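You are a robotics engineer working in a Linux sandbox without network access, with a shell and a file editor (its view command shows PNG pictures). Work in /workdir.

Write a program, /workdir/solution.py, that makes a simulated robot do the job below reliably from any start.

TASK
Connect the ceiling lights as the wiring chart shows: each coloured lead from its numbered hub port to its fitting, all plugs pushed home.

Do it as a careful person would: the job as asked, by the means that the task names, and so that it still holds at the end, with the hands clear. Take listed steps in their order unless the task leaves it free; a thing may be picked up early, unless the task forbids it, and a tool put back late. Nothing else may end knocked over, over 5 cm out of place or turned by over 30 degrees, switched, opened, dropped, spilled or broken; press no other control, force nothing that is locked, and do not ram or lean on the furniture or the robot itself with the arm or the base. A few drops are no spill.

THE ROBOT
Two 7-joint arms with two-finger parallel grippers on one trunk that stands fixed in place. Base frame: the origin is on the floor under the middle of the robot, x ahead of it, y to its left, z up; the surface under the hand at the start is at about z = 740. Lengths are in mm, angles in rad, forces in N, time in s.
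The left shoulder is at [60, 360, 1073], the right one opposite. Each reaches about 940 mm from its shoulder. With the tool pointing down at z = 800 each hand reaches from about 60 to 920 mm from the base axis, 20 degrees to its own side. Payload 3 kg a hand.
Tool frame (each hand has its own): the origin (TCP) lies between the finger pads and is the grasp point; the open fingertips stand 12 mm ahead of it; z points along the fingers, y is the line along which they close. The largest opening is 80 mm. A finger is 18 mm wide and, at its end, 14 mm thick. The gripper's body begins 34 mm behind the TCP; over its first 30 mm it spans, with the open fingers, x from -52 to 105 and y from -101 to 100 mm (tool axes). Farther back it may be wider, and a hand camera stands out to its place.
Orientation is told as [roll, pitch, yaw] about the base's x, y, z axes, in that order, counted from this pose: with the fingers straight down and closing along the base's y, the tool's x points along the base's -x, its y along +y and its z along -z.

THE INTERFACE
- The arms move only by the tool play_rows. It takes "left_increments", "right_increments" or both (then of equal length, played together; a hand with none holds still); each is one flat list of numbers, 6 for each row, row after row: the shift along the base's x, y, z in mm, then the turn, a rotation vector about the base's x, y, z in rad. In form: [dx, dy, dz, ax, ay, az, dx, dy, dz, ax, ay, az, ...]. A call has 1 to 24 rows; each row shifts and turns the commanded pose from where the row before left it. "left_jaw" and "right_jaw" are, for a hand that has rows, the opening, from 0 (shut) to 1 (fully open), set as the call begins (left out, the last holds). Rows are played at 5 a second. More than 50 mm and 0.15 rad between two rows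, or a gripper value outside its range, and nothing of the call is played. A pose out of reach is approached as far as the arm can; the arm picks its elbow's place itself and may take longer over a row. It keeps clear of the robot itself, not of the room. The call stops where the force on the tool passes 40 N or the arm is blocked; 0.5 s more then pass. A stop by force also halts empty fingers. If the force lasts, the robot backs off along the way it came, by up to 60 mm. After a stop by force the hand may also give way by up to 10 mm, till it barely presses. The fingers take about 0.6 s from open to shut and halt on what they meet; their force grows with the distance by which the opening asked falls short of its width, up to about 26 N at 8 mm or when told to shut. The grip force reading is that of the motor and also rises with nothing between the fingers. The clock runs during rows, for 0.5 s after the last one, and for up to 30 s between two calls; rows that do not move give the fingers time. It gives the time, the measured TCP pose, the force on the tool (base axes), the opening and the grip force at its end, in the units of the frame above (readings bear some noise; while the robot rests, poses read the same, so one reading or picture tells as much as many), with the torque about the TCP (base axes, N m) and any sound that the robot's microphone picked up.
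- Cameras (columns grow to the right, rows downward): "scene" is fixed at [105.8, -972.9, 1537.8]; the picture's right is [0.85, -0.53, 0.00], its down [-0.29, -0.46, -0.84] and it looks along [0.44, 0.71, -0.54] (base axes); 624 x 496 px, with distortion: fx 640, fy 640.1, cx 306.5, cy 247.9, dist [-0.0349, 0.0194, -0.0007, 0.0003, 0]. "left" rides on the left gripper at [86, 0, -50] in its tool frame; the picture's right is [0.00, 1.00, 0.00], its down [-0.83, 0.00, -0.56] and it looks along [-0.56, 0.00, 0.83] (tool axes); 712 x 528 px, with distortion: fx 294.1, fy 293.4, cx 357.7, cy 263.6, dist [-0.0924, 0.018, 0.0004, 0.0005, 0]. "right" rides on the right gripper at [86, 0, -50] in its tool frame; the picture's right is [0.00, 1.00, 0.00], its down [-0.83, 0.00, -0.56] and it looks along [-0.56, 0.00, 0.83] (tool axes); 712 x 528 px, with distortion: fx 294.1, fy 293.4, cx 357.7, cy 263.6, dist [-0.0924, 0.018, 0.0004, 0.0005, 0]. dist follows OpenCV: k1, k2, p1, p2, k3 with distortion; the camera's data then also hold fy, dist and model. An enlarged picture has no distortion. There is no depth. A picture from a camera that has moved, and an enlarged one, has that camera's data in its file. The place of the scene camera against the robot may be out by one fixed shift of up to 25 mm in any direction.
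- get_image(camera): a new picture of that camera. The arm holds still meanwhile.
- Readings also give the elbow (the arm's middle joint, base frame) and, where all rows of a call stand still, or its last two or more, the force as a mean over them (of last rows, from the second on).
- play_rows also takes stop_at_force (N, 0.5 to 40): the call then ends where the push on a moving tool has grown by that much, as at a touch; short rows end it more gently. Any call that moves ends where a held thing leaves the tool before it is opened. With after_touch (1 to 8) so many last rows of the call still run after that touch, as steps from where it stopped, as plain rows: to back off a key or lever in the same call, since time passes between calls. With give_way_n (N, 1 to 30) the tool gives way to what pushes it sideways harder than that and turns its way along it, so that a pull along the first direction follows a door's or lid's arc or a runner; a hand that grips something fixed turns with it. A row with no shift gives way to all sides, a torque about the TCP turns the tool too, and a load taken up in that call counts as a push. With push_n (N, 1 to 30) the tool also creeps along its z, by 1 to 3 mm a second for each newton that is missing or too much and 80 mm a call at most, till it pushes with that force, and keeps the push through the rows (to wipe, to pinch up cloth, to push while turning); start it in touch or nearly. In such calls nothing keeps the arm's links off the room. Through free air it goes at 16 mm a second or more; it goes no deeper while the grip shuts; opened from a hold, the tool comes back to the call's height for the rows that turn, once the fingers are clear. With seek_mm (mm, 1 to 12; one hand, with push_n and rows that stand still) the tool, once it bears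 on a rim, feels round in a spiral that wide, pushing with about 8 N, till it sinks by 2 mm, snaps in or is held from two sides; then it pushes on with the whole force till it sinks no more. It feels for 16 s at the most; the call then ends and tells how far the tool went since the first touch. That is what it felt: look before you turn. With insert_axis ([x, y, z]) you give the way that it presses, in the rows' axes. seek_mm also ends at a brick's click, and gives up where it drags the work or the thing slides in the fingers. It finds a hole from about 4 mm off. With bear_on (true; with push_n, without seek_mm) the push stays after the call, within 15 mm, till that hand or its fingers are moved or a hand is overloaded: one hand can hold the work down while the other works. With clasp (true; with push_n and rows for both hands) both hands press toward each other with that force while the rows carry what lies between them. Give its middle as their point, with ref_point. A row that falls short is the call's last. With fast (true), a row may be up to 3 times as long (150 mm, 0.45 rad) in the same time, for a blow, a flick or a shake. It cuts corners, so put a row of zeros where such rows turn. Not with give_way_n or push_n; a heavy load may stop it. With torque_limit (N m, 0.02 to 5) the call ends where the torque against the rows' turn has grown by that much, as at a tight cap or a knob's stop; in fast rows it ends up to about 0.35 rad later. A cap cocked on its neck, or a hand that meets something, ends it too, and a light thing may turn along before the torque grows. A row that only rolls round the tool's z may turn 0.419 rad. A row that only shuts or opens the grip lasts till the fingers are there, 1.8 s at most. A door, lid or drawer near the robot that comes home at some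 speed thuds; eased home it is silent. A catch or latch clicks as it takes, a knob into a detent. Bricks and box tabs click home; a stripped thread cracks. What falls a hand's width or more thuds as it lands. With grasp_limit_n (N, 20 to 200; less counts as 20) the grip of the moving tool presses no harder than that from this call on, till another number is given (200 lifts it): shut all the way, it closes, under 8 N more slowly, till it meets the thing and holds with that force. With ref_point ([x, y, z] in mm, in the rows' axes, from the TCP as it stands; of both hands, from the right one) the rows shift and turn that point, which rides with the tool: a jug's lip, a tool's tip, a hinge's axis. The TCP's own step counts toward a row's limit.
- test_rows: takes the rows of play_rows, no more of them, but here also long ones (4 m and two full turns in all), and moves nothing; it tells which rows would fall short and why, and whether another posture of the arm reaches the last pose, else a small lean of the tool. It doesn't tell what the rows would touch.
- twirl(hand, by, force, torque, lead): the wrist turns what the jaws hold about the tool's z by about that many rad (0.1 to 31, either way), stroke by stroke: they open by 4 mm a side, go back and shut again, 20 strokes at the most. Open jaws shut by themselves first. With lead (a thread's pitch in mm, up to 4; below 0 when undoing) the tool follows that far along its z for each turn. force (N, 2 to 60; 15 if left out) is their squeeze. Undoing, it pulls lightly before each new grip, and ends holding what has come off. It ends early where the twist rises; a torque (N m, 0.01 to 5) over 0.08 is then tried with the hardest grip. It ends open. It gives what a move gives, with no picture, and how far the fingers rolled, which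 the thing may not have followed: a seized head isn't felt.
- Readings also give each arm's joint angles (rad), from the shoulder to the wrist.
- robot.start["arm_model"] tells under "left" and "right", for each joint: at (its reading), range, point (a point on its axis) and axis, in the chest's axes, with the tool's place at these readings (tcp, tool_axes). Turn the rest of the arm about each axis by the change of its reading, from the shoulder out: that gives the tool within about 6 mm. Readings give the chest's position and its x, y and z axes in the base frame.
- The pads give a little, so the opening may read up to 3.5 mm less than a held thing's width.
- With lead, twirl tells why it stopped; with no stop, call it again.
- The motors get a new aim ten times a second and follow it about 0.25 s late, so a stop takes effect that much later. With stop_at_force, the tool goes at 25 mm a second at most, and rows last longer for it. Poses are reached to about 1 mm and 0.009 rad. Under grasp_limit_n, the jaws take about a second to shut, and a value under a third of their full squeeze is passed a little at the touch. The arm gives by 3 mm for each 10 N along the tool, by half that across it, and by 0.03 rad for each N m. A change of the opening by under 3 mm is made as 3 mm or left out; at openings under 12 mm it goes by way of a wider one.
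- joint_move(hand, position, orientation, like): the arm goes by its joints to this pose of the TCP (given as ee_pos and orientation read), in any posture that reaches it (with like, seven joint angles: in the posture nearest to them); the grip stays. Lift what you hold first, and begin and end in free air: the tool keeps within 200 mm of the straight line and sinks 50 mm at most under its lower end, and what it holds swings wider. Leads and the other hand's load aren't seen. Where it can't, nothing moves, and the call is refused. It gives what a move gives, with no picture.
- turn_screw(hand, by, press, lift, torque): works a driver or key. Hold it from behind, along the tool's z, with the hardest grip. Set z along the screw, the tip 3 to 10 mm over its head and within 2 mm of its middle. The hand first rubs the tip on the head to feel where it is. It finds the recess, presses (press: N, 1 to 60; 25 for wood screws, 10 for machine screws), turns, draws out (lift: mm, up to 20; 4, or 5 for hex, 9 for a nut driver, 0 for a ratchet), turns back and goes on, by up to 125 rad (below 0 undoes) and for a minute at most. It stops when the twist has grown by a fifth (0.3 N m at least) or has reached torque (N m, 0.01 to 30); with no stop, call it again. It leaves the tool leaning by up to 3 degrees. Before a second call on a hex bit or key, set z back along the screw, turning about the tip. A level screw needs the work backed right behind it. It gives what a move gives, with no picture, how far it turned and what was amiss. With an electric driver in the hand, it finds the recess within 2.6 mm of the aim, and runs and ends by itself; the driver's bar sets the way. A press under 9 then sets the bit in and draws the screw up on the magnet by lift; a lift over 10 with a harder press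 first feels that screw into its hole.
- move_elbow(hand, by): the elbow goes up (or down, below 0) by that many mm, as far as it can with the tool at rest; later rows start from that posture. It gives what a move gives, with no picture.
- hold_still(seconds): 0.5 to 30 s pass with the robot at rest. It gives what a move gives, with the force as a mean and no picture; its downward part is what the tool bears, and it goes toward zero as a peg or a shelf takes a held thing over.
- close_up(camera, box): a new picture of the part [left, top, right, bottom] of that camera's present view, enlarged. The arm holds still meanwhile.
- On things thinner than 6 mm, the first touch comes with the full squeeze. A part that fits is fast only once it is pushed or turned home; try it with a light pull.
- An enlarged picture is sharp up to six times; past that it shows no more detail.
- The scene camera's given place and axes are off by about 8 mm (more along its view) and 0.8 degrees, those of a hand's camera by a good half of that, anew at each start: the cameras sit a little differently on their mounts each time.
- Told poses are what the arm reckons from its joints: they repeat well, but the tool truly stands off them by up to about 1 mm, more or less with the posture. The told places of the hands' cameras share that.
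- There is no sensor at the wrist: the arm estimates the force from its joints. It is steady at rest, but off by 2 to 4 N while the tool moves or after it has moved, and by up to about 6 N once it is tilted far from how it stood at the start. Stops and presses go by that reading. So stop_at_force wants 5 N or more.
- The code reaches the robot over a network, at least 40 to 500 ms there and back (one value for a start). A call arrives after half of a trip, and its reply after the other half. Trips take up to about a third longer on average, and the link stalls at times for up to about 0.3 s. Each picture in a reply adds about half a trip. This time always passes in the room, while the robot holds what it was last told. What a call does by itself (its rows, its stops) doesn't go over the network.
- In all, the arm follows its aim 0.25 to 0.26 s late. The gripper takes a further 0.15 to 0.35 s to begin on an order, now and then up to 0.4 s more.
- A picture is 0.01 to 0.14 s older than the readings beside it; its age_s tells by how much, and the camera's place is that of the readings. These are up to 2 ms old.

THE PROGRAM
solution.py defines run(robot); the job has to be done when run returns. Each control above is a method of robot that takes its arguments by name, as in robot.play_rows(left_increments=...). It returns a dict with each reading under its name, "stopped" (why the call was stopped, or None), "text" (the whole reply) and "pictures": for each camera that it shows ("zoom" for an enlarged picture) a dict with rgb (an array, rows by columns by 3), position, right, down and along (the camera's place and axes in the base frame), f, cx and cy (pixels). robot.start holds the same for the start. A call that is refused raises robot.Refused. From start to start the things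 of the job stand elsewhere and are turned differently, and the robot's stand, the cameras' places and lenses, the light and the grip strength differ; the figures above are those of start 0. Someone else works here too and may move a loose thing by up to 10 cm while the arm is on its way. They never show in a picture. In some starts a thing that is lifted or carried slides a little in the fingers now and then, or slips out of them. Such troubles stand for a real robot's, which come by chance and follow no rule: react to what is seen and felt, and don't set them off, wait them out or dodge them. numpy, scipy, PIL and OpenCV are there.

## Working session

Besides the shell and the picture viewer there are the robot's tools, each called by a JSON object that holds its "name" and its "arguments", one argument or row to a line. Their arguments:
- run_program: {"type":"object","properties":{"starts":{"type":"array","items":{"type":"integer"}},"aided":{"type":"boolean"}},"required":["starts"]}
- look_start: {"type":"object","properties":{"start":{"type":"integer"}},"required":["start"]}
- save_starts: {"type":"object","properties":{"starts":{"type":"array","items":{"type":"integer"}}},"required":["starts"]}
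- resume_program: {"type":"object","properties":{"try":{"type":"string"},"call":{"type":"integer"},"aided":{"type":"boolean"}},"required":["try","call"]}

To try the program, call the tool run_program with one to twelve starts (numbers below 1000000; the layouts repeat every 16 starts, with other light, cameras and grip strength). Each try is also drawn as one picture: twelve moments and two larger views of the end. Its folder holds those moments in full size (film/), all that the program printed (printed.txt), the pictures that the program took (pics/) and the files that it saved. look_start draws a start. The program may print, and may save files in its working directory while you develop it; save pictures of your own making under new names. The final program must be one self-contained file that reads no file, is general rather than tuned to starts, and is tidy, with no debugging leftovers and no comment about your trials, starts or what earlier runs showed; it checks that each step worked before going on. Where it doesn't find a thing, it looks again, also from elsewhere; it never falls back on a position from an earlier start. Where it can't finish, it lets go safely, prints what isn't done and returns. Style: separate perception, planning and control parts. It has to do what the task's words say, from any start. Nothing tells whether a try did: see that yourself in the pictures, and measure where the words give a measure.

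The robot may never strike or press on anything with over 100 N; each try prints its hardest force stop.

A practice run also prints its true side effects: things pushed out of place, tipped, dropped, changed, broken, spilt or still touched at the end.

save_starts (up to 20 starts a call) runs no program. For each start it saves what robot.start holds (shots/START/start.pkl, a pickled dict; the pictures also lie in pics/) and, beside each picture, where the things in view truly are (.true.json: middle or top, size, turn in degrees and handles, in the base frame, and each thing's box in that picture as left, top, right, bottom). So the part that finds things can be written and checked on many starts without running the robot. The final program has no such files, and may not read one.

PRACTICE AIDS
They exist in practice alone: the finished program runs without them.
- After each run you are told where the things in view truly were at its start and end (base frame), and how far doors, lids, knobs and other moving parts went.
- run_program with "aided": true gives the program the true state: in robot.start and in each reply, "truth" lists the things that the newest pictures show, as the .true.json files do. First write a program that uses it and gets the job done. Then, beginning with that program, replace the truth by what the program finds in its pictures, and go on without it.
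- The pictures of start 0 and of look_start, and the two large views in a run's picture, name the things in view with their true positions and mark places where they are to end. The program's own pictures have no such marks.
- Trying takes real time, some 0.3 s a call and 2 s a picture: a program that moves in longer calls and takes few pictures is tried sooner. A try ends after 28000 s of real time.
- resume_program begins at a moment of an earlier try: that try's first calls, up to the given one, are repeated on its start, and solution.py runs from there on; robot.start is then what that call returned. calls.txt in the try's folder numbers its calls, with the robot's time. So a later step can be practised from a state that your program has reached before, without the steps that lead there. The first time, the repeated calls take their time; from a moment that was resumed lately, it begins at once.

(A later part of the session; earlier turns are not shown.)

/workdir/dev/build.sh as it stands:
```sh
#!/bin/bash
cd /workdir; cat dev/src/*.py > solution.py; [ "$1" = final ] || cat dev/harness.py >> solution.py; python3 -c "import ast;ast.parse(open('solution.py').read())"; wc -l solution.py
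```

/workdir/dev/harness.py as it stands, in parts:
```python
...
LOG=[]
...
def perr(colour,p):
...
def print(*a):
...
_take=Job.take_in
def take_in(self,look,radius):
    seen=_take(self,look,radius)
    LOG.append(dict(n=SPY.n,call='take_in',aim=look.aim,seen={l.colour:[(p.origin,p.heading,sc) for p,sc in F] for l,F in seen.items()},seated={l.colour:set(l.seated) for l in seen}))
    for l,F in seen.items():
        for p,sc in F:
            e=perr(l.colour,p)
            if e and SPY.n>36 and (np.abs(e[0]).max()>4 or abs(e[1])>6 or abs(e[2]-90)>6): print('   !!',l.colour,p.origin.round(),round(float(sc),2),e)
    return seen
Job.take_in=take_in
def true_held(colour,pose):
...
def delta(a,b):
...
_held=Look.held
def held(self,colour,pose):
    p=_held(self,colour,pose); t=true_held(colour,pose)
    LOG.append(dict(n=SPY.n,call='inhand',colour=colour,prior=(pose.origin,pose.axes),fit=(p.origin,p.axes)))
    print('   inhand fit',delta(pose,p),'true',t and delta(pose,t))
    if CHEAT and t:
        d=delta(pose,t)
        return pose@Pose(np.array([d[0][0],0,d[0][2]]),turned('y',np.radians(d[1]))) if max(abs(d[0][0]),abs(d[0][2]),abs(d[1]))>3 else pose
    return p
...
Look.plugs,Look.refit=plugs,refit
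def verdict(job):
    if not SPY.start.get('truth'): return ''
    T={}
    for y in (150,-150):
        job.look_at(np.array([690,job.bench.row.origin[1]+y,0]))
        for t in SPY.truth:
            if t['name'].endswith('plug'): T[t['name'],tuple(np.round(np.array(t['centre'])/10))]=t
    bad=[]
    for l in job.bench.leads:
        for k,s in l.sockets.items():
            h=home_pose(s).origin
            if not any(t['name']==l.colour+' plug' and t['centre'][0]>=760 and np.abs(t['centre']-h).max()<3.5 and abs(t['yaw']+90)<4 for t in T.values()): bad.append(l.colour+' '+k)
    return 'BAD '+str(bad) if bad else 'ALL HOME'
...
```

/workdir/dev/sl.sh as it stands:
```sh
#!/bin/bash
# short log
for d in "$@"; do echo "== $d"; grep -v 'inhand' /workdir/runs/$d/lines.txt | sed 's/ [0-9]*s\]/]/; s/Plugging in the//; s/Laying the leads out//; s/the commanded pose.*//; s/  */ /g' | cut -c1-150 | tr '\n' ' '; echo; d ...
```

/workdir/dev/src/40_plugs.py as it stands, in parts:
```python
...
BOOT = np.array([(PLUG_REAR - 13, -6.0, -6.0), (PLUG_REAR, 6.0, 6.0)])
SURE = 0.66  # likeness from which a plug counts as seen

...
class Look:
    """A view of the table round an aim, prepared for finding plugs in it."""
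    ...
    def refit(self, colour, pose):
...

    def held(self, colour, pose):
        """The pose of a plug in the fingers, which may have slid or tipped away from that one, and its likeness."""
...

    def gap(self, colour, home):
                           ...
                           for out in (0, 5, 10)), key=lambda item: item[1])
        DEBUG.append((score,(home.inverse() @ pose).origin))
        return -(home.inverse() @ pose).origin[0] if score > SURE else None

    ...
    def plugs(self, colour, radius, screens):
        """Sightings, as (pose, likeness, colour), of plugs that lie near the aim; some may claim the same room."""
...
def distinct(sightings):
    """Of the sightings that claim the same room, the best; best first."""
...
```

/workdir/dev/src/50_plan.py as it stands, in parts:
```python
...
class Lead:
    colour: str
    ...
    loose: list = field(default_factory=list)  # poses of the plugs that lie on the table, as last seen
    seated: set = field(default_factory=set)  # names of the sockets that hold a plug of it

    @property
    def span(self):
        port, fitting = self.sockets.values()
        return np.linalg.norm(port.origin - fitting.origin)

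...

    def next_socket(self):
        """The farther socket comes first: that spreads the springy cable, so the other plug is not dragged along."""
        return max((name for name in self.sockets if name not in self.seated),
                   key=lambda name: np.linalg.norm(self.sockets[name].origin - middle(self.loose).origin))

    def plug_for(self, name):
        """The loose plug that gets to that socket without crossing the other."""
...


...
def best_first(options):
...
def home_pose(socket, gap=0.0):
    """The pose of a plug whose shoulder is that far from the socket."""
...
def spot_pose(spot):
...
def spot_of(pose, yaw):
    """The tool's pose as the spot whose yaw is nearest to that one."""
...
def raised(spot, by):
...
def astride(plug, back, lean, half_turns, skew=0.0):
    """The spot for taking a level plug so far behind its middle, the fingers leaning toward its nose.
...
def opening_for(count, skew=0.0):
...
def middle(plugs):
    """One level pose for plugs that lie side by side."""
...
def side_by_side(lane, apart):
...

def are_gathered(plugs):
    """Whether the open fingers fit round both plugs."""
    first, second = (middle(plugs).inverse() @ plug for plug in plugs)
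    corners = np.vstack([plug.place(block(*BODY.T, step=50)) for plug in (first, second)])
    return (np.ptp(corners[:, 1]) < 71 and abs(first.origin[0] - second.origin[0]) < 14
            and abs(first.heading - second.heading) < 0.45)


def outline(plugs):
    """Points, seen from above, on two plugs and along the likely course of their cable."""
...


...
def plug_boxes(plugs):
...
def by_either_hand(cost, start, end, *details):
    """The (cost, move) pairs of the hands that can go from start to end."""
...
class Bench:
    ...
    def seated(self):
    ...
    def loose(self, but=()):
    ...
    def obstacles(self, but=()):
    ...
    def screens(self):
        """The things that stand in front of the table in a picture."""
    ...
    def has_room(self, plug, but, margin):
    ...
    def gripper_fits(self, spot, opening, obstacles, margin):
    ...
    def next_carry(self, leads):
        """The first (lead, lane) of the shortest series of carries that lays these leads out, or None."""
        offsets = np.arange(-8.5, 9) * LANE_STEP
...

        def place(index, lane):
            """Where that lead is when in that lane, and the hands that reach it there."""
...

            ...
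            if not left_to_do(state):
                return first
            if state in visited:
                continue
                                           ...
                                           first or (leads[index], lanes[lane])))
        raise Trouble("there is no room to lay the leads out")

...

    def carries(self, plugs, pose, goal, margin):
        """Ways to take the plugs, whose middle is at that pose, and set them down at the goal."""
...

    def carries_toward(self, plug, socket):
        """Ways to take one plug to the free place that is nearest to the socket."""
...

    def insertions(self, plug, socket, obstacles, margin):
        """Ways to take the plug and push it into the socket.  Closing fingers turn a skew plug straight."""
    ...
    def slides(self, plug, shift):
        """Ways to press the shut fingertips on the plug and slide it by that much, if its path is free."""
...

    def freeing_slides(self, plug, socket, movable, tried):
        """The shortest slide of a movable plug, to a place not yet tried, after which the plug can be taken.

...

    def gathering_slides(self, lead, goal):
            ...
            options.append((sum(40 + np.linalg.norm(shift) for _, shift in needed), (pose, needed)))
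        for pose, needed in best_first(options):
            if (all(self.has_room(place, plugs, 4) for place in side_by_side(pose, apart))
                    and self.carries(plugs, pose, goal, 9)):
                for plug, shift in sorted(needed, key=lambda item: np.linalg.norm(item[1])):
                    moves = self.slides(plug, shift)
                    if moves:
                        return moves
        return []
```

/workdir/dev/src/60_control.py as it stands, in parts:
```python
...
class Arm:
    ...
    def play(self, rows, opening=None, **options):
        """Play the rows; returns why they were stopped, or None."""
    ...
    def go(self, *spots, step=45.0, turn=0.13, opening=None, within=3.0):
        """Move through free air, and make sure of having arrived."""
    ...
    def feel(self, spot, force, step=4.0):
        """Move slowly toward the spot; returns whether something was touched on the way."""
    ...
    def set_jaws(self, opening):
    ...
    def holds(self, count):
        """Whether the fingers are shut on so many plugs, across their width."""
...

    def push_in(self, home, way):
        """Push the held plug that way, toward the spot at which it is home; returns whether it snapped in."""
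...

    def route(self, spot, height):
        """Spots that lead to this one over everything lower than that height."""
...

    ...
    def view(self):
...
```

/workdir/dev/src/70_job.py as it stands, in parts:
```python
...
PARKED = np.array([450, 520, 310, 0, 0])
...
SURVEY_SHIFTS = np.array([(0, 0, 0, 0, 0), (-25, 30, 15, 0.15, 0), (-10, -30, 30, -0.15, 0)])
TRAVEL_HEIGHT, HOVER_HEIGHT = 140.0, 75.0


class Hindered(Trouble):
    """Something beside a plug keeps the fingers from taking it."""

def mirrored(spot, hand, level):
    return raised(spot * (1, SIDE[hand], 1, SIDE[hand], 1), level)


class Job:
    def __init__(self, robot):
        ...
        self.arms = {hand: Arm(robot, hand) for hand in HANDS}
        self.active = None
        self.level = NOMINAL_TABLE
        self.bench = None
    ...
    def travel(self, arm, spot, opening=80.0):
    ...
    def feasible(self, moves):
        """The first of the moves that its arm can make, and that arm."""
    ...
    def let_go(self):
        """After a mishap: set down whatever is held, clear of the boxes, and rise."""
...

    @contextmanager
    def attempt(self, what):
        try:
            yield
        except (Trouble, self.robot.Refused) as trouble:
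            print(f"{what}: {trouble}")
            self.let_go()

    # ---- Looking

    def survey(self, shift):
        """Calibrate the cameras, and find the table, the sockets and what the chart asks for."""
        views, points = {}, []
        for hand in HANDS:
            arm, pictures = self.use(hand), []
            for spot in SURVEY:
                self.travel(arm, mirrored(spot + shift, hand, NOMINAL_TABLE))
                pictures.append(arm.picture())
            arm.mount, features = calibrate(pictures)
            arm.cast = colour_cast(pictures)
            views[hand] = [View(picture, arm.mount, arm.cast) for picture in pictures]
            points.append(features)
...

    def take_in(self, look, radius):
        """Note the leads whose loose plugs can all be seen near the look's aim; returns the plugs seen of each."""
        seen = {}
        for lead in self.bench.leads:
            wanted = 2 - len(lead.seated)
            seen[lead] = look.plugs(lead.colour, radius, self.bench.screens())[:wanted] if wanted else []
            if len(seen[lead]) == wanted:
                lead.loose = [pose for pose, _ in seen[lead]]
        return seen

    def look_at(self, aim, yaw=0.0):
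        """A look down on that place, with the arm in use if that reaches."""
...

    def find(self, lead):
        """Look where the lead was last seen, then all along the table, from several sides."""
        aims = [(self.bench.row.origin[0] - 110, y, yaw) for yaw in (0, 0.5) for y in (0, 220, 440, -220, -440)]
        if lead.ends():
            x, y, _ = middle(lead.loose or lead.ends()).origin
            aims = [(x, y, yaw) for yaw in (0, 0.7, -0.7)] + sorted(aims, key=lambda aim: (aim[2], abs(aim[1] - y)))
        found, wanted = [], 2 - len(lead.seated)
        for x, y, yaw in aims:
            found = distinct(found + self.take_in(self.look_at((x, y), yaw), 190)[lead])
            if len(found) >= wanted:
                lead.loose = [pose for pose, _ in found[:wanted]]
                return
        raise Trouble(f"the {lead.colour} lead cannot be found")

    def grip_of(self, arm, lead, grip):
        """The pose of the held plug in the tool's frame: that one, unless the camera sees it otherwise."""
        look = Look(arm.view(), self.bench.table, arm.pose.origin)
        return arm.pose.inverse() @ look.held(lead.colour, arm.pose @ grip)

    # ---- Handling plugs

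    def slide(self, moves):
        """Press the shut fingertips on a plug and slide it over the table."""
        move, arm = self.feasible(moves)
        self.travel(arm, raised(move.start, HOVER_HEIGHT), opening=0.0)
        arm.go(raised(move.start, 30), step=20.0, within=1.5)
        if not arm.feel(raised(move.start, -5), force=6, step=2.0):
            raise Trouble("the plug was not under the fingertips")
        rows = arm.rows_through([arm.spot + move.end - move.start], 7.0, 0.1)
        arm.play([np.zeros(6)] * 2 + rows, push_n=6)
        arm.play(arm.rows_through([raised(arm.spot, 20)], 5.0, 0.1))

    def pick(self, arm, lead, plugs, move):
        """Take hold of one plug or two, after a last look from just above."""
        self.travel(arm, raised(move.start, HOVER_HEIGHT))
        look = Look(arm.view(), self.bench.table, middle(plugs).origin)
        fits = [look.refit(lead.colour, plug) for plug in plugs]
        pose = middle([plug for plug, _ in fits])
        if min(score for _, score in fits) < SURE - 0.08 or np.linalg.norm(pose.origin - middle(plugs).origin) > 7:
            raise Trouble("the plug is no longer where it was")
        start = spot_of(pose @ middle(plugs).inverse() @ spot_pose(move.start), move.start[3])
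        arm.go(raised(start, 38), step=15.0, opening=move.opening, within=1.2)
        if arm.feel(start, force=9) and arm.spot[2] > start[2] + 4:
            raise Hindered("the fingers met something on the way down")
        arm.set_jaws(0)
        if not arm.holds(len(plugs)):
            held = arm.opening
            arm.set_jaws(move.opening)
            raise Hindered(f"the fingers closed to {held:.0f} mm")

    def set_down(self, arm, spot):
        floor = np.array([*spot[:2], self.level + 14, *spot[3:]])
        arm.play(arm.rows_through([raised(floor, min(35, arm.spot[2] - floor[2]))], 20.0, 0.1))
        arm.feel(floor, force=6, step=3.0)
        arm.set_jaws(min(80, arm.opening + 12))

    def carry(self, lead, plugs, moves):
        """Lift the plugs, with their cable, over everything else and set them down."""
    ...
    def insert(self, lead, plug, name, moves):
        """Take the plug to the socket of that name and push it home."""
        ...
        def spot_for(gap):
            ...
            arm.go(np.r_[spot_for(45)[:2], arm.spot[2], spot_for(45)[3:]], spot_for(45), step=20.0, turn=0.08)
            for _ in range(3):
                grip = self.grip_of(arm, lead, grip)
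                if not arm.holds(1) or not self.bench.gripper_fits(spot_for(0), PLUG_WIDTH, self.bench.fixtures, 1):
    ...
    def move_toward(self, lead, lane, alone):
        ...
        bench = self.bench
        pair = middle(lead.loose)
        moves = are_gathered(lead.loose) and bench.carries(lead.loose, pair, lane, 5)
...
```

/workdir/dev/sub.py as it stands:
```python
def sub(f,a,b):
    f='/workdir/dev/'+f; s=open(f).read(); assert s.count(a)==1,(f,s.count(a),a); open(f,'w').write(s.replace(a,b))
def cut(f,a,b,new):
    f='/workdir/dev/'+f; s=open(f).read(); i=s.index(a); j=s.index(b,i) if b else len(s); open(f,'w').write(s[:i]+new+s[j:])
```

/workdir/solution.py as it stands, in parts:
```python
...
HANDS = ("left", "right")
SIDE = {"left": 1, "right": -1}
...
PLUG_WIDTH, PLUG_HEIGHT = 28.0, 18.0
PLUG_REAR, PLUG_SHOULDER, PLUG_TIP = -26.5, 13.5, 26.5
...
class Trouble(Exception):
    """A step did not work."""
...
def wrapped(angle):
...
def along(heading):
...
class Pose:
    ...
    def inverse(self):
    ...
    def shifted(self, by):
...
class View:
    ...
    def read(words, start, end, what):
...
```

```bash
cd /workdir/dev; python - <<'E'
from sub import *
sub('src/40_plugs.py',"        DEBUG.append((score,(home.inverse() @ pose).origin))\n","")
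sub('src/40_plugs.py',"SURE = 0.66  # likeness from which a plug counts as seen","SURE, SURELY_HELD = 0.66, 1.2  # likenesses from which a plug counts as seen, on the table and in the fingers")
# ---- planning
sub('src/50_plan.py','''    seated: set = field(default_factory=set)  # names of the sockets that hold a plug of it
''','''    seated: set = field(default_factory=set)  # names of the sockets that hold a plug of it
    slid: list = field(default_factory=list)  # (from, to) of the slides since it was last lifted
    hindered: bool = False  # whether something kept the fingers from taking it just now
    mishaps: int = 0
''')
sub('src/50_plan.py','''    def next_socket(self):''','''    def has_slid(self, plug, shift):
        """Whether much the same slide was tried before; the cable may well undo it again."""
        return any(np.linalg.norm(plug.origin - start) < 6 and np.linalg.norm(plug.origin + shift - end) < 22
                   for start, end in self.slid)

    def next_socket(self):''')
cut('src/50_plan.py',"def are_gathered(","def outline(",'''def are_gathered(plugs):
    """Whether the open fingers fit round both plugs."""
    first, second = (middle(plugs).inverse() @ plug for plug in plugs)
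    apart, skew = abs(first.origin - second.origin), abs(first.heading - second.heading)
    return apart[1] + PLUG_WIDTH + 16 * skew < 72.5 and apart[0] < 17 and skew < 0.45


''')
cut('src/50_plan.py',"    def carries(self","    def carries_toward",'''    def grasps(self, pose, count, obstacles, margin):
        """Spots at which a hand can take so many plugs, whose middle is at that pose."""
        spots = (astride(pose, 7 + 8 * lean, lean, half_turns)
                 for lean, half_turns in itertools.product((0, 0.25, -0.25, 0.5, -0.5), range(-2, 3)))
        return [spot for spot in spots
                if by_either_hand(0, spot, spot) and self.gripper_fits(spot, opening_for(count), obstacles, margin)]

    def carries(self, plugs, pose, goal, margin):
        """Ways to take the plugs, whose middle is at that pose, and set them down at the goal."""
        options = []
        for start in self.grasps(pose, len(plugs), self.obstacles(plugs), margin):
            for turn in wrapped(goal.heading - pose.heading) + 2 * np.pi * np.arange(-1, 2):
                end = np.array([*(goal @ pose.inverse()).place(start[:3])[:2], start[2], start[3] + turn, start[4]])
                if abs(turn) < 4.3 and self.gripper_fits(end, opening_for(len(plugs)), self.fixtures, margin):
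                    loop_inward = max(0, -np.cos(pose.heading + np.linspace(0, turn, 20)).min()) ** 2
                    options += by_either_hand(abs(turn) / 4 + 2 * abs(start[4]) + 2 * loop_inward, start, end,
                                              opening_for(len(plugs)), 135 + 65 * (loop_inward > 0.2))
        return best_first(options)

''')
cut('src/50_plan.py',"    def freeing_slides(","        pair = middle(lead.loose)",'''    def freeing_slides(self, lead, plug, ways_to_take):
        """The shortest new slide, of the plug or of one beside it, after which there are ways to take the plug.

        A slide along the cable tends to spring back, so it counts as longer.
        """
        near = [other for other in self.loose() if np.linalg.norm(other.origin - plug.origin) < 70]
        ways = itertools.product([plug] if lead.hindered else near, range(14, 160, 12), np.pi / 8 * np.arange(16))
        for moved, shift in best_first((length * (1 + 1.5 * abs(np.cos(direction))) + 5 * (moved is not plug),
                                        (moved, length * along(moved.heading + direction)))
                                       for moved, length, direction in ways):
            there = moved.shifted(shift)
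            if any(np.linalg.norm(there.origin - end) < 22 for _, end in lead.slid) or not self.has_room(there, [moved], 5):
                continue
            taken, others = (there, []) if moved is plug else (plug, [there])
            if ways_to_take(taken, self.obstacles([plug, moved]) + plug_boxes(others)):
                moves = self.slides(moved, shift)
                if moves:
                    lead.slid.append((moved.origin, there.origin))
                    return moves
        return []

    def gathering_slides(self, lead, goal):
        """The next slide toward having both plugs side by side where the fingers can take them together."""
''')
cut('src/50_plan.py',"        for pose, needed in best_first(options):",None,'''        for pose, needed in best_first(options):
            if (not any(lead.has_slid(*slide) for slide in needed)
                    and all(self.has_room(place, plugs, 4) for place in side_by_side(pose, apart))
                    and self.carries(plugs, pose, goal, 9)):
                for plug, shift in sorted(needed, key=lambda item: np.linalg.norm(item[1])):
                    moves = self.slides(plug, shift)
                    if moves:
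                        lead.slid.append((plug.origin, plug.origin + shift))
                        return moves
        return []
''')
# ---- job
sub('src/70_job.py','        self.active = None\n','        self.active = "right"\n')
cut('src/70_job.py',"    @contextmanager\n    def attempt(","    # ---- Looking",'''    @contextmanager
    def attempt(self, what, lead=None):
        """A step that may fail: then the hand lets go, and the lead is marked for a different try."""
        try:
            yield
        except (Trouble, self.robot.Refused) as trouble:
            print(f"{what}: {trouble}")
            if lead:
                lead.mishaps += 1
                lead.hindered = isinstance(trouble, Hindered)
            self.let_go()

    def withdraw(self):
        """Leave both hands open, and clear of the work."""
        for hand in (self.active, *(hand for hand in HANDS if hand != self.active)):
            with self.attempt("Withdrawing"):
                self.active = hand
                self.let_go()
                self.travel(self.arms[hand], mirrored(PARKED, hand, self.level))

''')
cut('src/70_job.py',"    def take_in(","    def look_at(",'''    def take_in(self, look, radius):
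        """Note the leads whose loose plugs can all be seen near the look's aim; returns all sightings."""
        leads = [lead for lead in self.bench.leads if lead.open_sockets()]
        sightings = distinct([sighting for lead in leads for sighting in look.plugs(lead.colour, radius, self.bench.screens())])
        for lead in leads:
            lead.take_from(sightings)
        return sightings

''')
cut('src/70_job.py',"    def find(","    # ---- Handling",'''    def find(self, lead):
        """Look where the lead was last seen, then all along the table, from several sides."""
        aims = [(self.bench.row.origin[0] - 110, y, yaw) for yaw in (0, 0.5) for y in (0, 220, 440, -220, -440)]
        if lead.ends():
            x, y, _ = middle(lead.loose or lead.ends()).origin
            aims.sort(key=lambda aim: (aim[2], abs(aim[1] - y)))
            aims[:0] = [(x, y, yaw) for yaw in np.roll(LOOK_YAWS, -lead.mishaps)]
        sightings = []
        for x, y, yaw in aims:
            sightings = distinct(sightings + self.take_in(self.look_at((x, y), yaw), 190))
            if lead.take_from(sightings):
                return
        raise Lost(f"the {lead.colour} lead cannot be found")

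    def grip_of(self, arm, lead, grip, tolerance):
        """The pose of the held plug in the tool's frame: that one, unless its tip is seen farther off than so much."""
        pose, score = Look(arm.view(), self.bench.table, arm.pose.origin).held(lead.colour, arm.pose @ grip)
        if score < SURELY_HELD or not arm.holds(1):
            raise Trouble("the plug does not sit in the fingers as it should")
        seen, ends = arm.pose.inverse() @ pose, [(PLUG_TIP, 0, 0), (PLUG_REAR, 0, 0)]
        return seen if np.linalg.norm(seen.place(ends) - grip.place(ends), axis=1).max() > tolerance else grip

    def gap_at(self, lead, name):
        """How far the lead's plug stands out of that socket; None if it isn't seen there from any side."""
        home = home_pose(lead.sockets[name])
        for yaw in LOOK_YAWS:
            gap = self.look_at(home.place((-25, 0, 0)), yaw).gap(lead.colour, home)
            if gap is not None:
                return gap
        return None

''')
sub('src/70_job.py','''TRAVEL_HEIGHT, HOVER_HEIGHT = 140.0, 75.0
''','''TRAVEL_HEIGHT, HOVER_HEIGHT = 140.0, 75.0
LOOK_YAWS = (0.0, 0.7, -0.7)
''')
sub('src/70_job.py','''def mirrored(''','''class Lost(Trouble):
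    """A lead's loose plugs are nowhere to be seen."""


def mirrored(''')
sub('src/50_plan.py','''    def has_slid(''','''    def open_sockets(self):
        return [name for name in self.sockets if name not in self.seated]

    def take_from(self, sightings):
        """Note where the loose plugs lie, if all are among the sightings; returns whether they are."""
        poses = [pose for pose, _, colour in sightings if colour == self.colour]
        complete = len(poses) >= len(self.open_sockets())
        if complete:
            self.loose = poses[:len(self.open_sockets())]
        return complete

    def has_slid(''')
sub('src/50_plan.py','''        return max((name for name in self.sockets if name not in self.seated),
                   key=lambda name: np.linalg.norm(self.sockets[name].origin - middle(self.loose).origin))''','''        return max(self.open_sockets(),
                   key=lambda name: np.linalg.norm(self.sockets[name].origin - middle(self.loose).origin))''')
sub('src/70_job.py','''    def slide(self, moves):
        """Press the shut fingertips on a plug and slide it over the table."""
        move, arm = self.feasible(moves)
''','''    def slide(self, lead, moves):
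        """Press the shut fingertips on a plug and slide it over the table."""
        lead.hindered = False
        move, arm = self.feasible(moves)
''')
cut('src/70_job.py',"    def pick(","    def set_down(",'''    def pick(self, arm, lead, plugs, move):
        """Take hold of one plug or two, after a last look from just above."""
        self.travel(arm, raised(move.start, HOVER_HEIGHT))
        look = Look(arm.view(), self.bench.table, middle(plugs).origin)
        fits = [look.refit(lead.colour, plug) for plug in plugs]
        pose = middle([plug for plug, _ in fits])
        if min(score for _, score in fits) < SURE - 0.08 or np.linalg.norm(pose.origin - middle(plugs).origin) > 7:
            raise Trouble("the plug is no longer where it was")
        self.grip(arm, spot_of(pose @ middle(plugs).inverse() @ spot_pose(move.start), move.start[3]), move.opening, len(plugs))
        lead.slid, lead.hindered = [], False

    def grip(self, arm, spot, opening, count):
        """Come down to the spot, and shut the fingers on so many plugs."""
        arm.go(raised(spot, 38), step=15.0, opening=opening, within=1.2)
        if arm.feel(spot, force=9) and arm.spot[2] > spot[2] + 4:
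            raise Hindered("the fingers met something on the way down")
        arm.set_jaws(0)
        if not arm.holds(count):
            held = arm.opening
            arm.set_jaws(opening)
            raise Hindered(f"the fingers closed to {held:.0f} mm")

''')
cut('src/70_job.py',"            for _ in range(3):\n                grip =",None,'''            for tolerance in (3, 0, 0):
                grip = self.grip_of(arm, lead, grip, tolerance)
                if not self.bench.gripper_fits(spot_for(0), PLUG_WIDTH, self.bench.fixtures, 1):
                    raise Trouble("the plug has tipped too far in the fingers")
                arm.go(spot_for(30), spot_for(19), step=10.0, turn=0.05, within=1.2)
                if arm.push_in(spot_for(0), socket.axes[:, 0]):
                    break
                print("   no snap")
                arm.go(spot_for(45), step=6.0)
            else:
                raise Trouble("the plug did not go home")
            lead.loose.remove(plug)
            lead.seated.add(name)
        self.release(arm)

    def release(self, arm):
        """Let go of a plug in its socket."""
        arm.set_jaws(PLUG_WIDTH + 8)
        arm.go(arm.spot + (-5, 0, 45, 0, 0), step=12.0)

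    def press_home(self, socket, gap):
        """Take a plug that stands so far out of the socket, and push it in."""
        move, arm = self.feasible(self.bench.insertions(home_pose(socket, gap), socket, self.bench.fixtures, 1))
        self.travel(arm, raised(move.start, HOVER_HEIGHT))
        self.grip(arm, move.start, move.opening, 1)
        arm.push(socket.axes[:, 0])
        self.release(arm)

    # ---- The steps of the job

    def lay_out(self):
        """Bring each lead, both plugs at once, to its lane."""
        bench = self.bench
        for lead in bench.leads:
            with self.attempt("Looking for the leads"):
                if not lead.loose:
                    self.find(lead)
        tries = Counter()
        while True:
            leads = [lead for lead in bench.leads if lead.loose and tries[lead] < 16]
            lead, _ = bench.next_carry(leads)
            if lead is None:
                return
            tries[lead] += 1
            with self.attempt(f"Laying out the {lead.colour} lead", lead):
                self.find(lead)
                chosen, lane = bench.next_carry(leads)
                if chosen is lead:
                    self.move_toward(lead, lane)

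    def move_toward(self, lead, lane):
        """Carry both plugs to the lane, or slide them together for that, or else carry one alone."""
        bench = self.bench
        pair = middle(lead.loose)
        moves = not lead.hindered and are_gathered(lead.loose) and bench.carries(lead.loose, pair, lane, 5)
        if moves:
            print(f"carry {lead.colour} to {lane.origin.round()}")
            return self.carry(lead, lead.loose, moves)
        parallel = all(abs(wrapped(plug.heading - pair.heading)) < 0.5 for plug in lead.loose)
        moves = parallel and len(lead.slid) < 6 and bench.gathering_slides(lead, lane)
        if moves:
            print(f"gather {lead.colour} {moves[0].start.round(2).tolist()} {(moves[0].end - moves[0].start)[:2].round()}")
            return self.slide(lead, moves)
        self.bring(lead, max(lead.loose, key=lambda plug: np.linalg.norm(plug.origin - lane.origin)), lane)

    def bring(self, lead, plug, goal):
        """Carry one plug toward the goal, or slide it free for that."""
        bench = self.bench
        moves = not lead.hindered and bench.carries_toward(plug, goal)
        if moves:
            print(f"bring {lead.colour}")
            return self.carry(lead, [plug], moves)
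        print(f"loosen {lead.colour}")
        self.slide(lead, bench.freeing_slides(lead, plug, lambda pose, obstacles: bench.grasps(pose, 1, obstacles, 6)))

    def advance(self, lead):
        """Plug in the next end of the lead, or do what has to come before that."""
        bench = self.bench
        self.find(lead)
        name = lead.next_socket()
        plug, socket = lead.plug_for(name), lead.sockets[name]
        moves = not lead.hindered and bench.insertions(plug, socket, bench.obstacles([plug]), 3)
        if moves:
            print(f"insert {lead.colour} {name} {moves[0].start.round(2).tolist()}")
            return self.insert(lead, plug, name, moves)
        moves = bench.insertions(plug, socket, [], 0) and bench.freeing_slides(
            lead, plug, lambda pose, obstacles: bench.insertions(pose, socket, obstacles, 6))
        if moves:
            print(f"free {lead.colour} {moves[0].start.round(2).tolist()} {(moves[0].end - moves[0].start)[:2].round()}")
            return self.slide(lead, moves)
        self.bring(lead, plug, socket)

    def connect(self, lead):
        for _ in range(16):
            if lead.open_sockets():
                with self.attempt(f"Plugging in the {lead.colour} lead", lead):
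                    try:
                        self.advance(lead)
                    except Lost:
                        return

    def inspect(self):
        """Look at every socket and press home what stands out; returns whether all was found in order."""
        in_order = True
        sockets = [(lead, name) for lead in self.bench.leads for name in lead.sockets]
        for lead, name in sorted(sockets, key=lambda item: -SIDE[self.active] * item[0].sockets[item[1]].origin[1]):
            with self.attempt(f"Checking {name}"):
                gap = self.gap_at(lead, name)
                print(f"check {name} {gap and round(gap, 1)}")
                if gap is None or gap > 3.5 or name not in lead.seated:
                    in_order = False
                    lead.seated.discard(name)
                    if gap is not None:
                        self.press_home(lead.sockets[name], gap)
                        lead.seated.add(name)
        return in_order

    def work(self):
        for shift in SURVEY_SHIFTS:
            with self.attempt("Survey"):
                if self.bench is None:
                    self.survey(shift)
        if self.bench is None:
            return
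        self.lay_out()
        for _ in range(3):
            for lead in sorted(self.bench.leads, key=lambda lead: -lead.span):
                self.connect(lead)
            if self.inspect():
                return

    def left_undone(self):
        if self.bench is None:
            return ["any lead, as the sockets or the chart could not be made out"]
        return [f"the {lead.colour} lead to {name}" for lead in self.bench.leads for name in lead.open_sockets()]


def run(robot):
    job = Job(robot)
    try:
        job.work()
    finally:
        job.withdraw()
        undone = job.left_undone()
        print("Not connected: " + "; ".join(undone) if undone else "All leads are connected.")
''')
sub('src/50_plan.py','''that lays these leads out, or None."""''','''that lays these leads out, or (None, None)."""''')
sub('src/50_plan.py',"                return first\n","                return first or (None, None)\n")
sub('src/50_plan.py','        raise Trouble("there is no room to lay the leads out")','        return None, None')
cut('src/60_control.py',"    def push_in(","    def route(",'''    def push(self, way, seeking=False):
        """Press the held plug that way, straight or feeling round for the opening."""
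        manner = {"push_n": 20, "seek_mm": 5} if seeking else {"push_n": 25}
        self.play(np.zeros((10, 6)), insert_axis=[float(value) for value in way], **manner)

    def push_in(self, home, way):
        """Push the held plug that way, toward the spot at which it is home; returns whether it snapped in."""
        self.heard = ""
        self.feel(home + (*(2 * way), 0, 0), force=6, step=2.0)
        on_the_rim = (home - self.spot)[:3] @ way > 9
        notes = [round((home - self.spot)[:3] @ way, 1)]
        for seeking in (on_the_rim, not on_the_rim):
            self.push(way, seeking)
            notes += [int(seeking), round((home - self.spot)[:3] @ way, 1), self.heard]
            if "snap" in self.heard:
                break
        print("   gap", *notes)
        return "snap" in self.heard

''')
# ---- harness
cut('harness.py',"def take_in(self","Job.take_in=",'''def take_in(self,look,radius):
    seen=_take(self,look,radius)
    LOG.append(dict(n=SPY.n,call='take_in',aim=look.aim,seen=[(p.origin,p.heading,sc,c) for p,sc,c in seen],seated={l.colour:set(l.seated) for l in self.bench.leads}))
    for p,sc,c in seen:
        e=perr(c,p)
        if e and SPY.n>36 and (np.abs(e[0]).max()>4 or abs(e[1])>6 or abs(e[2]-90)>6): print('   !!',c,p.origin.round(),round(float(sc),2),e)
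    return seen
''')
cut('harness.py',"def held(self","def verdict",'''def held(self,colour,pose):
    p,sc=_held(self,colour,pose); t=true_held(colour,pose)
    LOG.append(dict(n=SPY.n,call='inhand',colour=colour,prior=(pose.origin,pose.axes),fit=(p.origin,p.axes)))
    print('   inhand fit',delta(pose,p),round(float(sc),2),'true',t and delta(pose,t))
    return p,sc
Look.held=held
''')
sub('harness.py',"""    T={}
    for y in (150,-150):
        job.look_at(np.array([690,job.bench.row.origin[1]+y,0]))
        for t in SPY.truth:
""","""    T={}
    for r in [r for r in LOG if r['call']=='get_image'][-8:]:
        for t in r['truth']:
""")
E
./build.sh; python -c "
import ast;ast.parse(open('/workdir/solution.py').read())"; python -m pyflakes ../solution.py 2>&1 | head
```

```text
1538 solution.py
python3.13: No module named pyflakes
```

{"name": "run_program", "arguments": {
  "starts": [26,31,32,33],
  "aided": true
}}

```text
start 26: the program ran to its end; ended at 891 s after 417 calls; force stops 0; side effects: none; picture: runs/019_start26/film.png
truly, at the start (base frame, mm): white lead middle [667.0, -258.0, 744.0]; white plug middle [727.0, -114.0, 749.0], turned -7.0 degrees; white plug middle [670.0, -107.0, 749.0], turned -7.0 degrees; red lead middle [798.0, -471.0, 744.0]; red plug middle [675.0, -380.0, 749.0], turned 64.0 degrees; red plug middle [650.0, -432.0, 749.0], turned 64.0 degrees; blue lead middle [799.0, 382.0, 745.0]; blue plug middle [711.0, 316.0, 749.0], turned 97.0 degrees; blue plug middle [718.0, 258.0, 749.0], turned 97.0 degrees; black lead middle [663.0, 251.0, 744.0]; black plug middle [611.0, 134.0, 749.0], turned 141.0 degrees; black plug middle [656.0, 97.0, 749.0], turned 141.0 degrees
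truly, at the end (base frame, mm): white lead middle [612.0, 132.0, 753.0]; white plug middle [761.0, 78.0, 770.0], turned -90.0 degrees; white plug middle [761.0, 182.0, 770.0], turned -90.0 degrees; red lead middle [626.0, 163.0, 758.0]; red plug middle [761.0, 26.0, 770.0], turned -90.0 degrees; red plug middle [761.0, 297.0, 770.0], turned -90.0 degrees; blue lead middle [645.0, -184.0, 756.0]; blue plug middle [761.0, -297.0, 770.0], turned -90.0 degrees; blue plug middle [761.0, -26.0, 770.0], turned -89.0 degrees; black lead middle [628.0, -178.0, 754.0]; black plug middle [761.0, -181.0, 770.0], turned -91.0 degrees; black plug middle [761.0, -78.0, 769.0], turned -90.0 degrees
cpu 59 seated 8 troubles 0 ALL HOME

start 31: the program ran to its end; ended at 690 s after 368 calls; force stops 0; side effects: none; picture: runs/019_start31/film.png
truly, at the start (base frame, mm): white lead middle [749.0, -217.0, 744.0]; white plug middle [744.0, -60.0, 749.0], turned 37.0 degrees; white plug middle [698.0, -96.0, 749.0], turned 38.0 degrees; red lead middle [844.0, -371.0, 744.0]; red plug middle [691.0, -407.0, 749.0], turned 128.0 degrees; red plug middle [727.0, -453.0, 749.0], turned 128.0 degrees; blue lead middle [812.0, 375.0, 744.0]; blue plug middle [684.0, 428.0, 749.0], turned 60.0 degrees; blue plug middle [655.0, 378.0, 749.0], turned 60.0 degrees; black lead middle [640.0, 262.0, 744.0]; black plug middle [592.0, 117.0, 749.0], turned 175.0 degrees; black plug middle [650.0, 112.0, 749.0], turned 175.0 degrees
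truly, at the end (base frame, mm): white lead middle [619.0, 165.0, 753.0]; white plug middle [761.0, 78.0, 770.0], turned -90.0 degrees; white plug middle [761.0, 182.0, 770.0], turned -90.0 degrees; red lead middle [630.0, 174.0, 757.0]; red plug middle [761.0, 26.0, 770.0], turned -90.0 degrees; red plug middle [761.0, 297.0, 770.0], turned -90.0 degrees; blue lead middle [631.0, -174.0, 758.0]; blue plug middle [761.0, -296.0, 770.0], turned -91.0 degrees; blue plug middle [761.0, -26.0, 770.0], turned -89.0 degrees; black lead middle [614.0, -119.0, 754.0]; black plug middle [761.0, -182.0, 770.0], turned -90.0 degrees; black plug middle [761.0, -78.0, 770.0], turned -90.0 degrees
cpu 49 seated 8 troubles 0 ALL HOME

start 32: the program ran to its end; ended at 916 s after 467 calls; force stops 0; side effects: none; picture: runs/019_start32/film.png
truly, at the start (base frame, mm): white lead middle [679.0, -192.0, 744.0]; white plug middle [631.0, -46.0, 749.0], turned 29.0 degrees; white plug middle [580.0, -74.0, 749.0], turned 29.0 degrees; red lead middle [788.0, -453.0, 744.0]; red plug middle [647.0, -392.0, 749.0], turned 77.0 degrees; red plug middle [634.0, -449.0, 749.0], turned 77.0 degrees; blue lead middle [750.0, 412.0, 744.0]; blue plug middle [597.0, 415.0, 749.0], turned 100.0 degrees; blue plug middle [607.0, 358.0, 750.0], turned 100.0 degrees; black lead middle [586.0, 275.0, 744.0]; black plug middle [637.0, 130.0, 749.0], turned -149.0 degrees; black plug middle [687.0, 159.0, 749.0], turned -149.0 degrees
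truly, at the end (base frame, mm): white lead middle [612.0, 122.0, 753.0]; white plug middle [761.0, 78.0, 770.0], turned -90.0 degrees; white plug middle [761.0, 182.0, 770.0], turned -90.0 degrees; red lead middle [626.0, 163.0, 758.0]; red plug middle [761.0, 26.0, 770.0], turned -90.0 degrees; red plug middle [761.0, 297.0, 770.0], turned -90.0 degrees; blue lead middle [626.0, -163.0, 758.0]; blue plug middle [761.0, -297.0, 770.0], turned -90.0 degrees; blue plug middle [761.0, -27.0, 770.0], turned -88.0 degrees; black lead middle [612.0, -122.0, 754.0]; black plug middle [761.0, -182.0, 770.0], turned -90.0 degrees; black plug middle [761.0, -78.0, 770.0], turned -90.0 degrees
cpu 67 seated 8 troubles 1 ALL HOME

start 33: the program ran to its end; ended at 1468 s after 768 calls; force stops 0; side effects: none; picture: runs/019_start33/film.png
truly, at the start (base frame, mm): white lead middle [677.0, -289.0, 744.0]; white plug middle [694.0, -136.0, 749.0], turned 31.0 degrees; white plug middle [645.0, -166.0, 749.0], turned 32.0 degrees; red lead middle [843.0, -299.0, 785.0]; red plug middle [716.0, -315.0, 749.0], turned 109.0 degrees; red plug middle [735.0, -369.0, 749.0], turned 109.0 degrees; blue lead middle [842.0, 385.0, 744.0]; blue plug middle [716.0, 363.0, 749.0], turned 89.0 degrees; blue plug middle [715.0, 305.0, 749.0], turned 89.0 degrees; black lead middle [705.0, 142.0, 744.0]; black plug middle [678.0, -10.0, 749.0], turned -179.0 degrees; black plug middle [736.0, -9.0, 749.0], turned -179.0 degrees
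truly, at the end (base frame, mm): white lead middle [626.0, 178.0, 755.0]; white plug middle [761.0, 78.0, 770.0], turned -91.0 degrees; white plug middle [761.0, 182.0, 770.0], turned -90.0 degrees; red lead middle [571.0, 246.0, 753.0]; red plug middle [600.0, 82.0, 754.0], turned -120.0 degrees; red plug middle [761.0, 297.0, 770.0], turned -90.0 degrees; blue lead middle [639.0, -166.0, 758.0]; blue plug middle [760.0, -296.0, 770.0], turned -94.0 degrees; blue plug middle [761.0, -26.0, 770.0], turned -91.0 degrees; black lead middle [614.0, -149.0, 755.0]; black plug middle [761.0, -182.0, 770.0], turned -90.0 degrees; black plug middle [761.0, -78.0, 770.0], turned -90.0 degrees
cpu 117 seated 7 troubles 17 BAD ['red port 2', 'blue the presence sensor']
```

```bash
cd /workdir; dev/sl.sh 019_start32 019_start33 | cut -c1-5500; grep -h inhand runs/019_start33/lines.txt
```

```text
== 019_start32
[35] gather white [634.7, -49.66, 770.28, 0.0, 0.0] [-12. -7.] [45] gather white [623.35, -57.78, 770.28, 0.0, 0.0] [ 4. -3.] [54] gather white [627.44, -60.21, 770.28, 0.0, 0.0] [12. 18.] [63] gather white [638.55, -44.34, 770.28, 0.0, 0.0] [-14. -10.] [72] gather white [625.49, -54.08, 770.28, 0.0, 0.0] [12. 15.] [81] gather white [639.05, -40.84, 770.28, 0.0, 0.0] [-4. 8.] [90] bring white [97] Laying out the white lead: the left arm was stopped in row 4 (left hand): the held thing left the tool;  [100] gather white [637.06, -34.14, 770.28, 0.0, 0.0] [-14. -12.] [109] gather white [622.84, -45.56, 770.28, 0.0, 0.0] [ 3. -6.] [118] gather white [625.29, -51.3, 770.28, 0.0, 0.0] [ 1. -3.] [127] gather white [627.7, -53.87, 770.28, 0.0, 0.0] [ 10. -22.] [136] gather white [636.3, -69.3, 770.28, 0.0, 0.0] [-13. 4.] [146] carry white to [652. -81. 750.] [162] gather black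 [685.39, 166.73, 770.28, 0.52, 0.0] [-24. -13.] [172] carry black to [ 652. -191. 750.] [187] carry white to [652. 194. 750.] [204] gather blue [614.89, 354.01, 770.28, 0.0, 0.0] [-5. 26.] [213] carry blue to [652. -81. 750.] [230] gather red [640.11, -454.45, 770.28, 0.0, 0.0] [ 6. 26.] [239] carry red to [652. 84. 750.] [255] free blue [645.64, -100.79, 770.28, 0.0, 0.0] [ 0. -26.] [264] insert blue the presence sensor [638.45, -117.24, 759.0, 3.12, -0.45] [277] gap 10.2 1 -1.7 snap [283] insert blue port 3 [656.07, -72.76, 759.0, 3.86, -0.45] [296] gap 11.3 1 -1.8 snap [302] free red [645.61, 106.65, 770.28, 0.0, 0.0] [-0. 26.] [312] insert red the exit sign [636.52, 122.42, 759.0, -3.1, -0.45] [325] gap 7.9 0 0.1 snap [332] insert red port 2 [657.52, 75.82, 759.0, -3.89, -0.45] [345] gap 5.2 0 -0.5 snap [352] free white [641.19, 173.33, 770.28, 0.0, 0.0] [ 1. -26.] [361] insert white port 1 [635.64, 153.85, 759.0, -3.19, -0.45] [374] gap 12.9 1 -0.1 snap [380] insert white the white downlight [666.01, 232.76, 759.0, -2.86, -0.45] [393] gap 7.7 0 -0.2 snap [401] free black [648.25, -169.43, 770.28, 0.0, 0.0] [-0. 26.] [410] insert black port 4 [640.55, -150.66, 759.0, 3.17, -0.45] [423] gap 10.5 1 -0.7 snap [429] insert black the black downlight [662.66, -228.78, 759.0, 2.8, -0.45] [442] gap 11.7 1 0.2 snap [448] check the presence sensor -1.6 [450] check the black downlight -2.0 [452] check port 4 -2.1 [454] check port 3 -1.2 [456] check port 2 -1.2 [459] check port 1 0.4 [461] check the white downlight -0.4 [463] check the exit sign -0.5 [467] All leads are connected. [467] ALL HOME 
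== 019_start33
[35] gather black [679.6, -4.79, 770.18, 0.0, 0.0] [-37. 1.] [45] gather black [735.92, -2.43, 770.18, 0.0, 0.0] [-61. -1.] [56] carry black to [652. -29. 750.] [72] gather white [703.76, -139.31, 770.18, 0.0, 0.0] [-23. -14.] [81] carry white to [652. 191. 750.] [99] carry black to [ 653. -194. 750.] [115] gather blue [725.74, 304.97, 772.31, 0.0, 0.3] [-20. 13.] [124] gather blue [717.53, 369.5, 770.18, 0.0, 0.0] [-12. -13.] [133] carry blue to [652. -84. 750.] [150] gather red [747.14, -369.18, 772.31, 0.0, 0.3] [-24. -7.] [159] gather red [725.16, -308.61, 772.31, 0.0, 0.3] [-12. -32.] [168] carry red to [652. 81. 750.] [184] !! red [655. 66. 749.] 0.76 ([5.9, -1.0, -6.8], -3, 107) [184] free red [649.1, 59.33, 770.18, 0.0, 0.0] [ 3. -26.] [194] !! red [651. 40. 749.] 0.8 ([2.7, -0.8, -6.8], -4, 107) [194] insert red the exit sign [638.57, 98.29, 758.9, -3.15, -0.45] [207] gap 2.7 0 -2.4 snap [214] !! red [643. 32. 749.] 0.84 ([3.1, 0.0, -6.8], 5, 107) [214] insert red port 2 [633.95, 43.91, 758.9, -4.06, -0.45] [229] gap 15.0 1 15.0 0 14.9  [229] no snap [232] red lead: the plug has tipped too far in the fingers [240] !! red [699. 25. 749.] 0.73 ([-0.8, 3.4, -4.8], -90, 90) [240] free red [699.31, 31.94, 770.18, 0.0, 0.0] [-26. 1.] [249] !! red [675. 26. 749.] 0.67 ([-0.1, 3.6, -4.8], -46, 90) [249] insert red port 2 [674.98, 40.63, 758.9, 2.07, -0.45] [257] red lead: the fingers closed to 17 mm [261] !! red [675. 19. 749.] 0.67 ([3.3, -1.5, -4.8], -51, 90) [261] free red [674.93, 25.96, 770.18, 0.0, 0.0] [-26. -1.] [273] !! red [648. 20. 749.] 0.72 ([0.0, 0.1, -4.8], -31, 90) [273] insert red port 2 [647.9, 35.06, 758.9, 1.58, -0.45] [281] red lead: the fingers closed to 17 mm [284] !! red [647. 19. 749.] 0.78 ([3.0, -0.9, -4.8], -36, 90) [284] free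 red [647.37, 25.64, 770.18, 0.0, 0.0] [-26. 1.] [294] !! red [620. 22. 749.] 0.71 ([-0.4, -0.1, -4.8], -25, 90) [294] insert red port 2 [621.04, 36.79, 758.9, 1.48, -0.45] [302] red lead: the fingers closed to 17 mm [305] !! red [618. 27. 749.] 0.72 ([2.2, 3.6, -4.8], -35, 90) [305] free red [619.57, 32.94, 770.18, 0.0, 0.0] [-25. 5.] [319] !! red [591. 28. 749.] 0.72 ([-0.0, -0.5, -4.8], -26, 90) [319] insert red port 2 [594.01, 43.15, 758.9, 1.37, -0.45] [327] red lead: the fingers closed to 17 mm [330] !! red [589. 29. 749.] 0.74 ([2.4, -1.4, -4.8], -27, 90) [330] free red [591.04, 34.85, 770.18, 0.0, 0.0] [ 13. -22.] [340] !! red [601. 10. 749.] 0.77 ([1.2, -1.6, -4.8], -45, 90) [340] insert red port 2 [606.19, 24.52, 758.9, 1.48, -0.45] [349] red lead: the fingers closed to 17 mm [352] !! red [603. 14. 749.] 0.78 ([2.6, -1.5, -4.8], -28, 90) [352] free red [603.97, 20.84, 770.18, 0.0, 0.0] [ 31. -22.] [362] !! red [632. -3. 749.] 0.83 ([2.1, -0.9, -4.8], -60, 90) [362] insert red port 2 [636.02, 11.54, 758.9, 1.3, -0.45] [370] red lead: the fingers closed to 17 mm [373] !! red [630. 3. 749.] 0.68 ([2.6, 4.3, -4.8], -57, 90) [373] free red [631.79, 9.45, 770.18, 0.0, 0.0] [-17. -19.] [383] free blue [646.82, -104.2, 770.18, 0.0, 0.0] [ -0. -26.] [393] insert blue the presence sensor [639.86, -124.28, 758.9, 3.14, -0.45] [406] gap 6.5 0 -1.6 snap [413] insert blue port 3 [634.78, -100.25, 758.9, 3.65, -0.45] [426] gap 9.6 1 -1.7 snap [433] !! red [615. -5. 749.] 0.74 ([3.0, 8.6, -4.8], 138, 90) [433] free white [649.65, 169.12, 770.18, 0.0, 0.0] [ 2. -26.] [442] !! red [615. -7. 749.] 0.75 ([2.8, 7.1, -4.8], 101, 90) [442] insert white port 1 [645.4, 150.83, 758.9, -3.18, -0.45] [455] gap 11.7 1 -1.6 snap [461] insert white the white downlight [720.77, 195.54, 758.9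, -2.88, -0.45] [474] gap 6.6 0 -1.4 snap [482] free black [645.03, -173.88, 770.18, 1.57, 0.0] [-0. 26.] [491] insert black port 4 [636.9, -154.69, 758.9, 3.17, -0.45] [504] gap 5.0 0 -1.9 snap [511] insert black the black downlight [713.22, -257.29, 758.9, 2.81, -0.45] [525] gap 11.1 1 5.0 0 4.5  [525] no snap [531] gap 6.6 0 -0.7 snap [538] check the presence sensor 0.1 [540] check the black downlight -2.0 [542] check port 4 -2.0 [544] check port 3 -1.7 [550] check port 2 None [553] check port 1 0.1 [555] check the white downlight -0.3 [557] check the exit sign -1.5 [559] !! red [615. 11. 749.] 0.69 ([1.0, 3.9, -4.8], -92, 90) [559] insert red port 2 [620.02, 24.98, 758.9, 1.48, -0.45] [567] red lead: the fingers closed to 17 mm [570] !! red [615. 7. 749.] 0.72 ([2.5, -2.4, -4.8], -74, 90) [570] free red [615.98, 12.96, 770.18, 0.0, 0.0] [ 49. -11.] [580] !! red [649. 22. 749.] 0.79 ([2.4, -0.9, -4.8], -74, 90) [580] insert red port 2 [651.27, 44.02, 758.9, 1.74, -0.45] [588] red lead: the fingers closed to 17 mm [591] !! red [648. 21. 749.] 0.79 ([2.6, -0.8, -4.8], -66, 90) [591] free red [647.98, 27.68, 770.18, 0.0, 0.0] [-17. 19.] [601] !! red [628. 41. 749.] 0.74 ([1.0, 0.4, -4.8], -76, 90) [601] insert red port 2 [628.54, 56.37, 758.9, 1.54, -0.45] [609] red lead: the fingers closed to 17 mm [612] !! red [625. 46. 749.] 0.71 ([1.4, 4.0, -4.8], -91, 90) [612] free red [626.44, 52.37, 770.18, 0.0, 0.0] [-22. 14.] [626] !! red [603. 56. 749.] 0.72 ([1.1, -0.1, -4.8], -75, 90) [626] insert red port 2 [604.69, 70.79, 758.9, 1.46, -0.45] [634] red lead: the fingers closed to 17 mm [637] !! red [603. 55. 749.] 0.71 ([2.9, -2.0, -4.8], -86, 90) [637] free red [604.16, 61.38, 770.18, 0.0, 0.0] [22. 14.] [647] !! red [626. 69. 749.] 0.75 ([2.1, -0.6, -4.8], -103, 90) [647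] insert red port 2 [627.31, 84.33, 758.9, 1.49, -0.45] [655] red lead: the fingers closed to 17 mm [658] !! red [6
[204 416s]    inhand fit ([-0.7, 0.7, -0.4], 2) 1.73 true ([-0.8, 1.0, -0.6], 0)
[224 456s]    inhand fit ([-4.5, 0.6, 15.9], -27) 1.41 true ([-2.6, 0.5, 19.7], -31)
[232 480s]    inhand fit ([3.2, -0.4, 3.5], -4) 1.7 true ([3.0, 0.1, 3.2], -6)
[403 824s]    inhand fit ([-0.6, -0.5, -0.5], 2) 1.77 true ([-1.6, 0.1, -0.8], 0)
[423 861s]    inhand fit ([-0.2, -0.3, 0.6], 3) 1.81 true ([-1.6, 0.0, -0.0], 1)
[452 917s]    inhand fit ([-0.8, 0.2, -1.0], 5) 1.92 true ([-0.5, 0.5, -0.6], 0)
[471 952s]    inhand fit ([0.2, 0.5, -0.6], 1) 1.91 true ([-0.0, 1.1, -0.1], 0)
[501 1007s]    inhand fit ([-0.4, -0.1, -0.1], 0) 1.59 true ([-0.9, 0.3, 0.6], -1)
[521 1042s]    inhand fit ([-0.3, -0.4, -1.1], 4) 1.48 true ([-1.4, 0.1, -2.1], 5)
[528 1057s]    inhand fit ([-0.7, -0.1, -1.6], 4) 1.46 true ([-1.6, 0.5, -2.5], 5)
```

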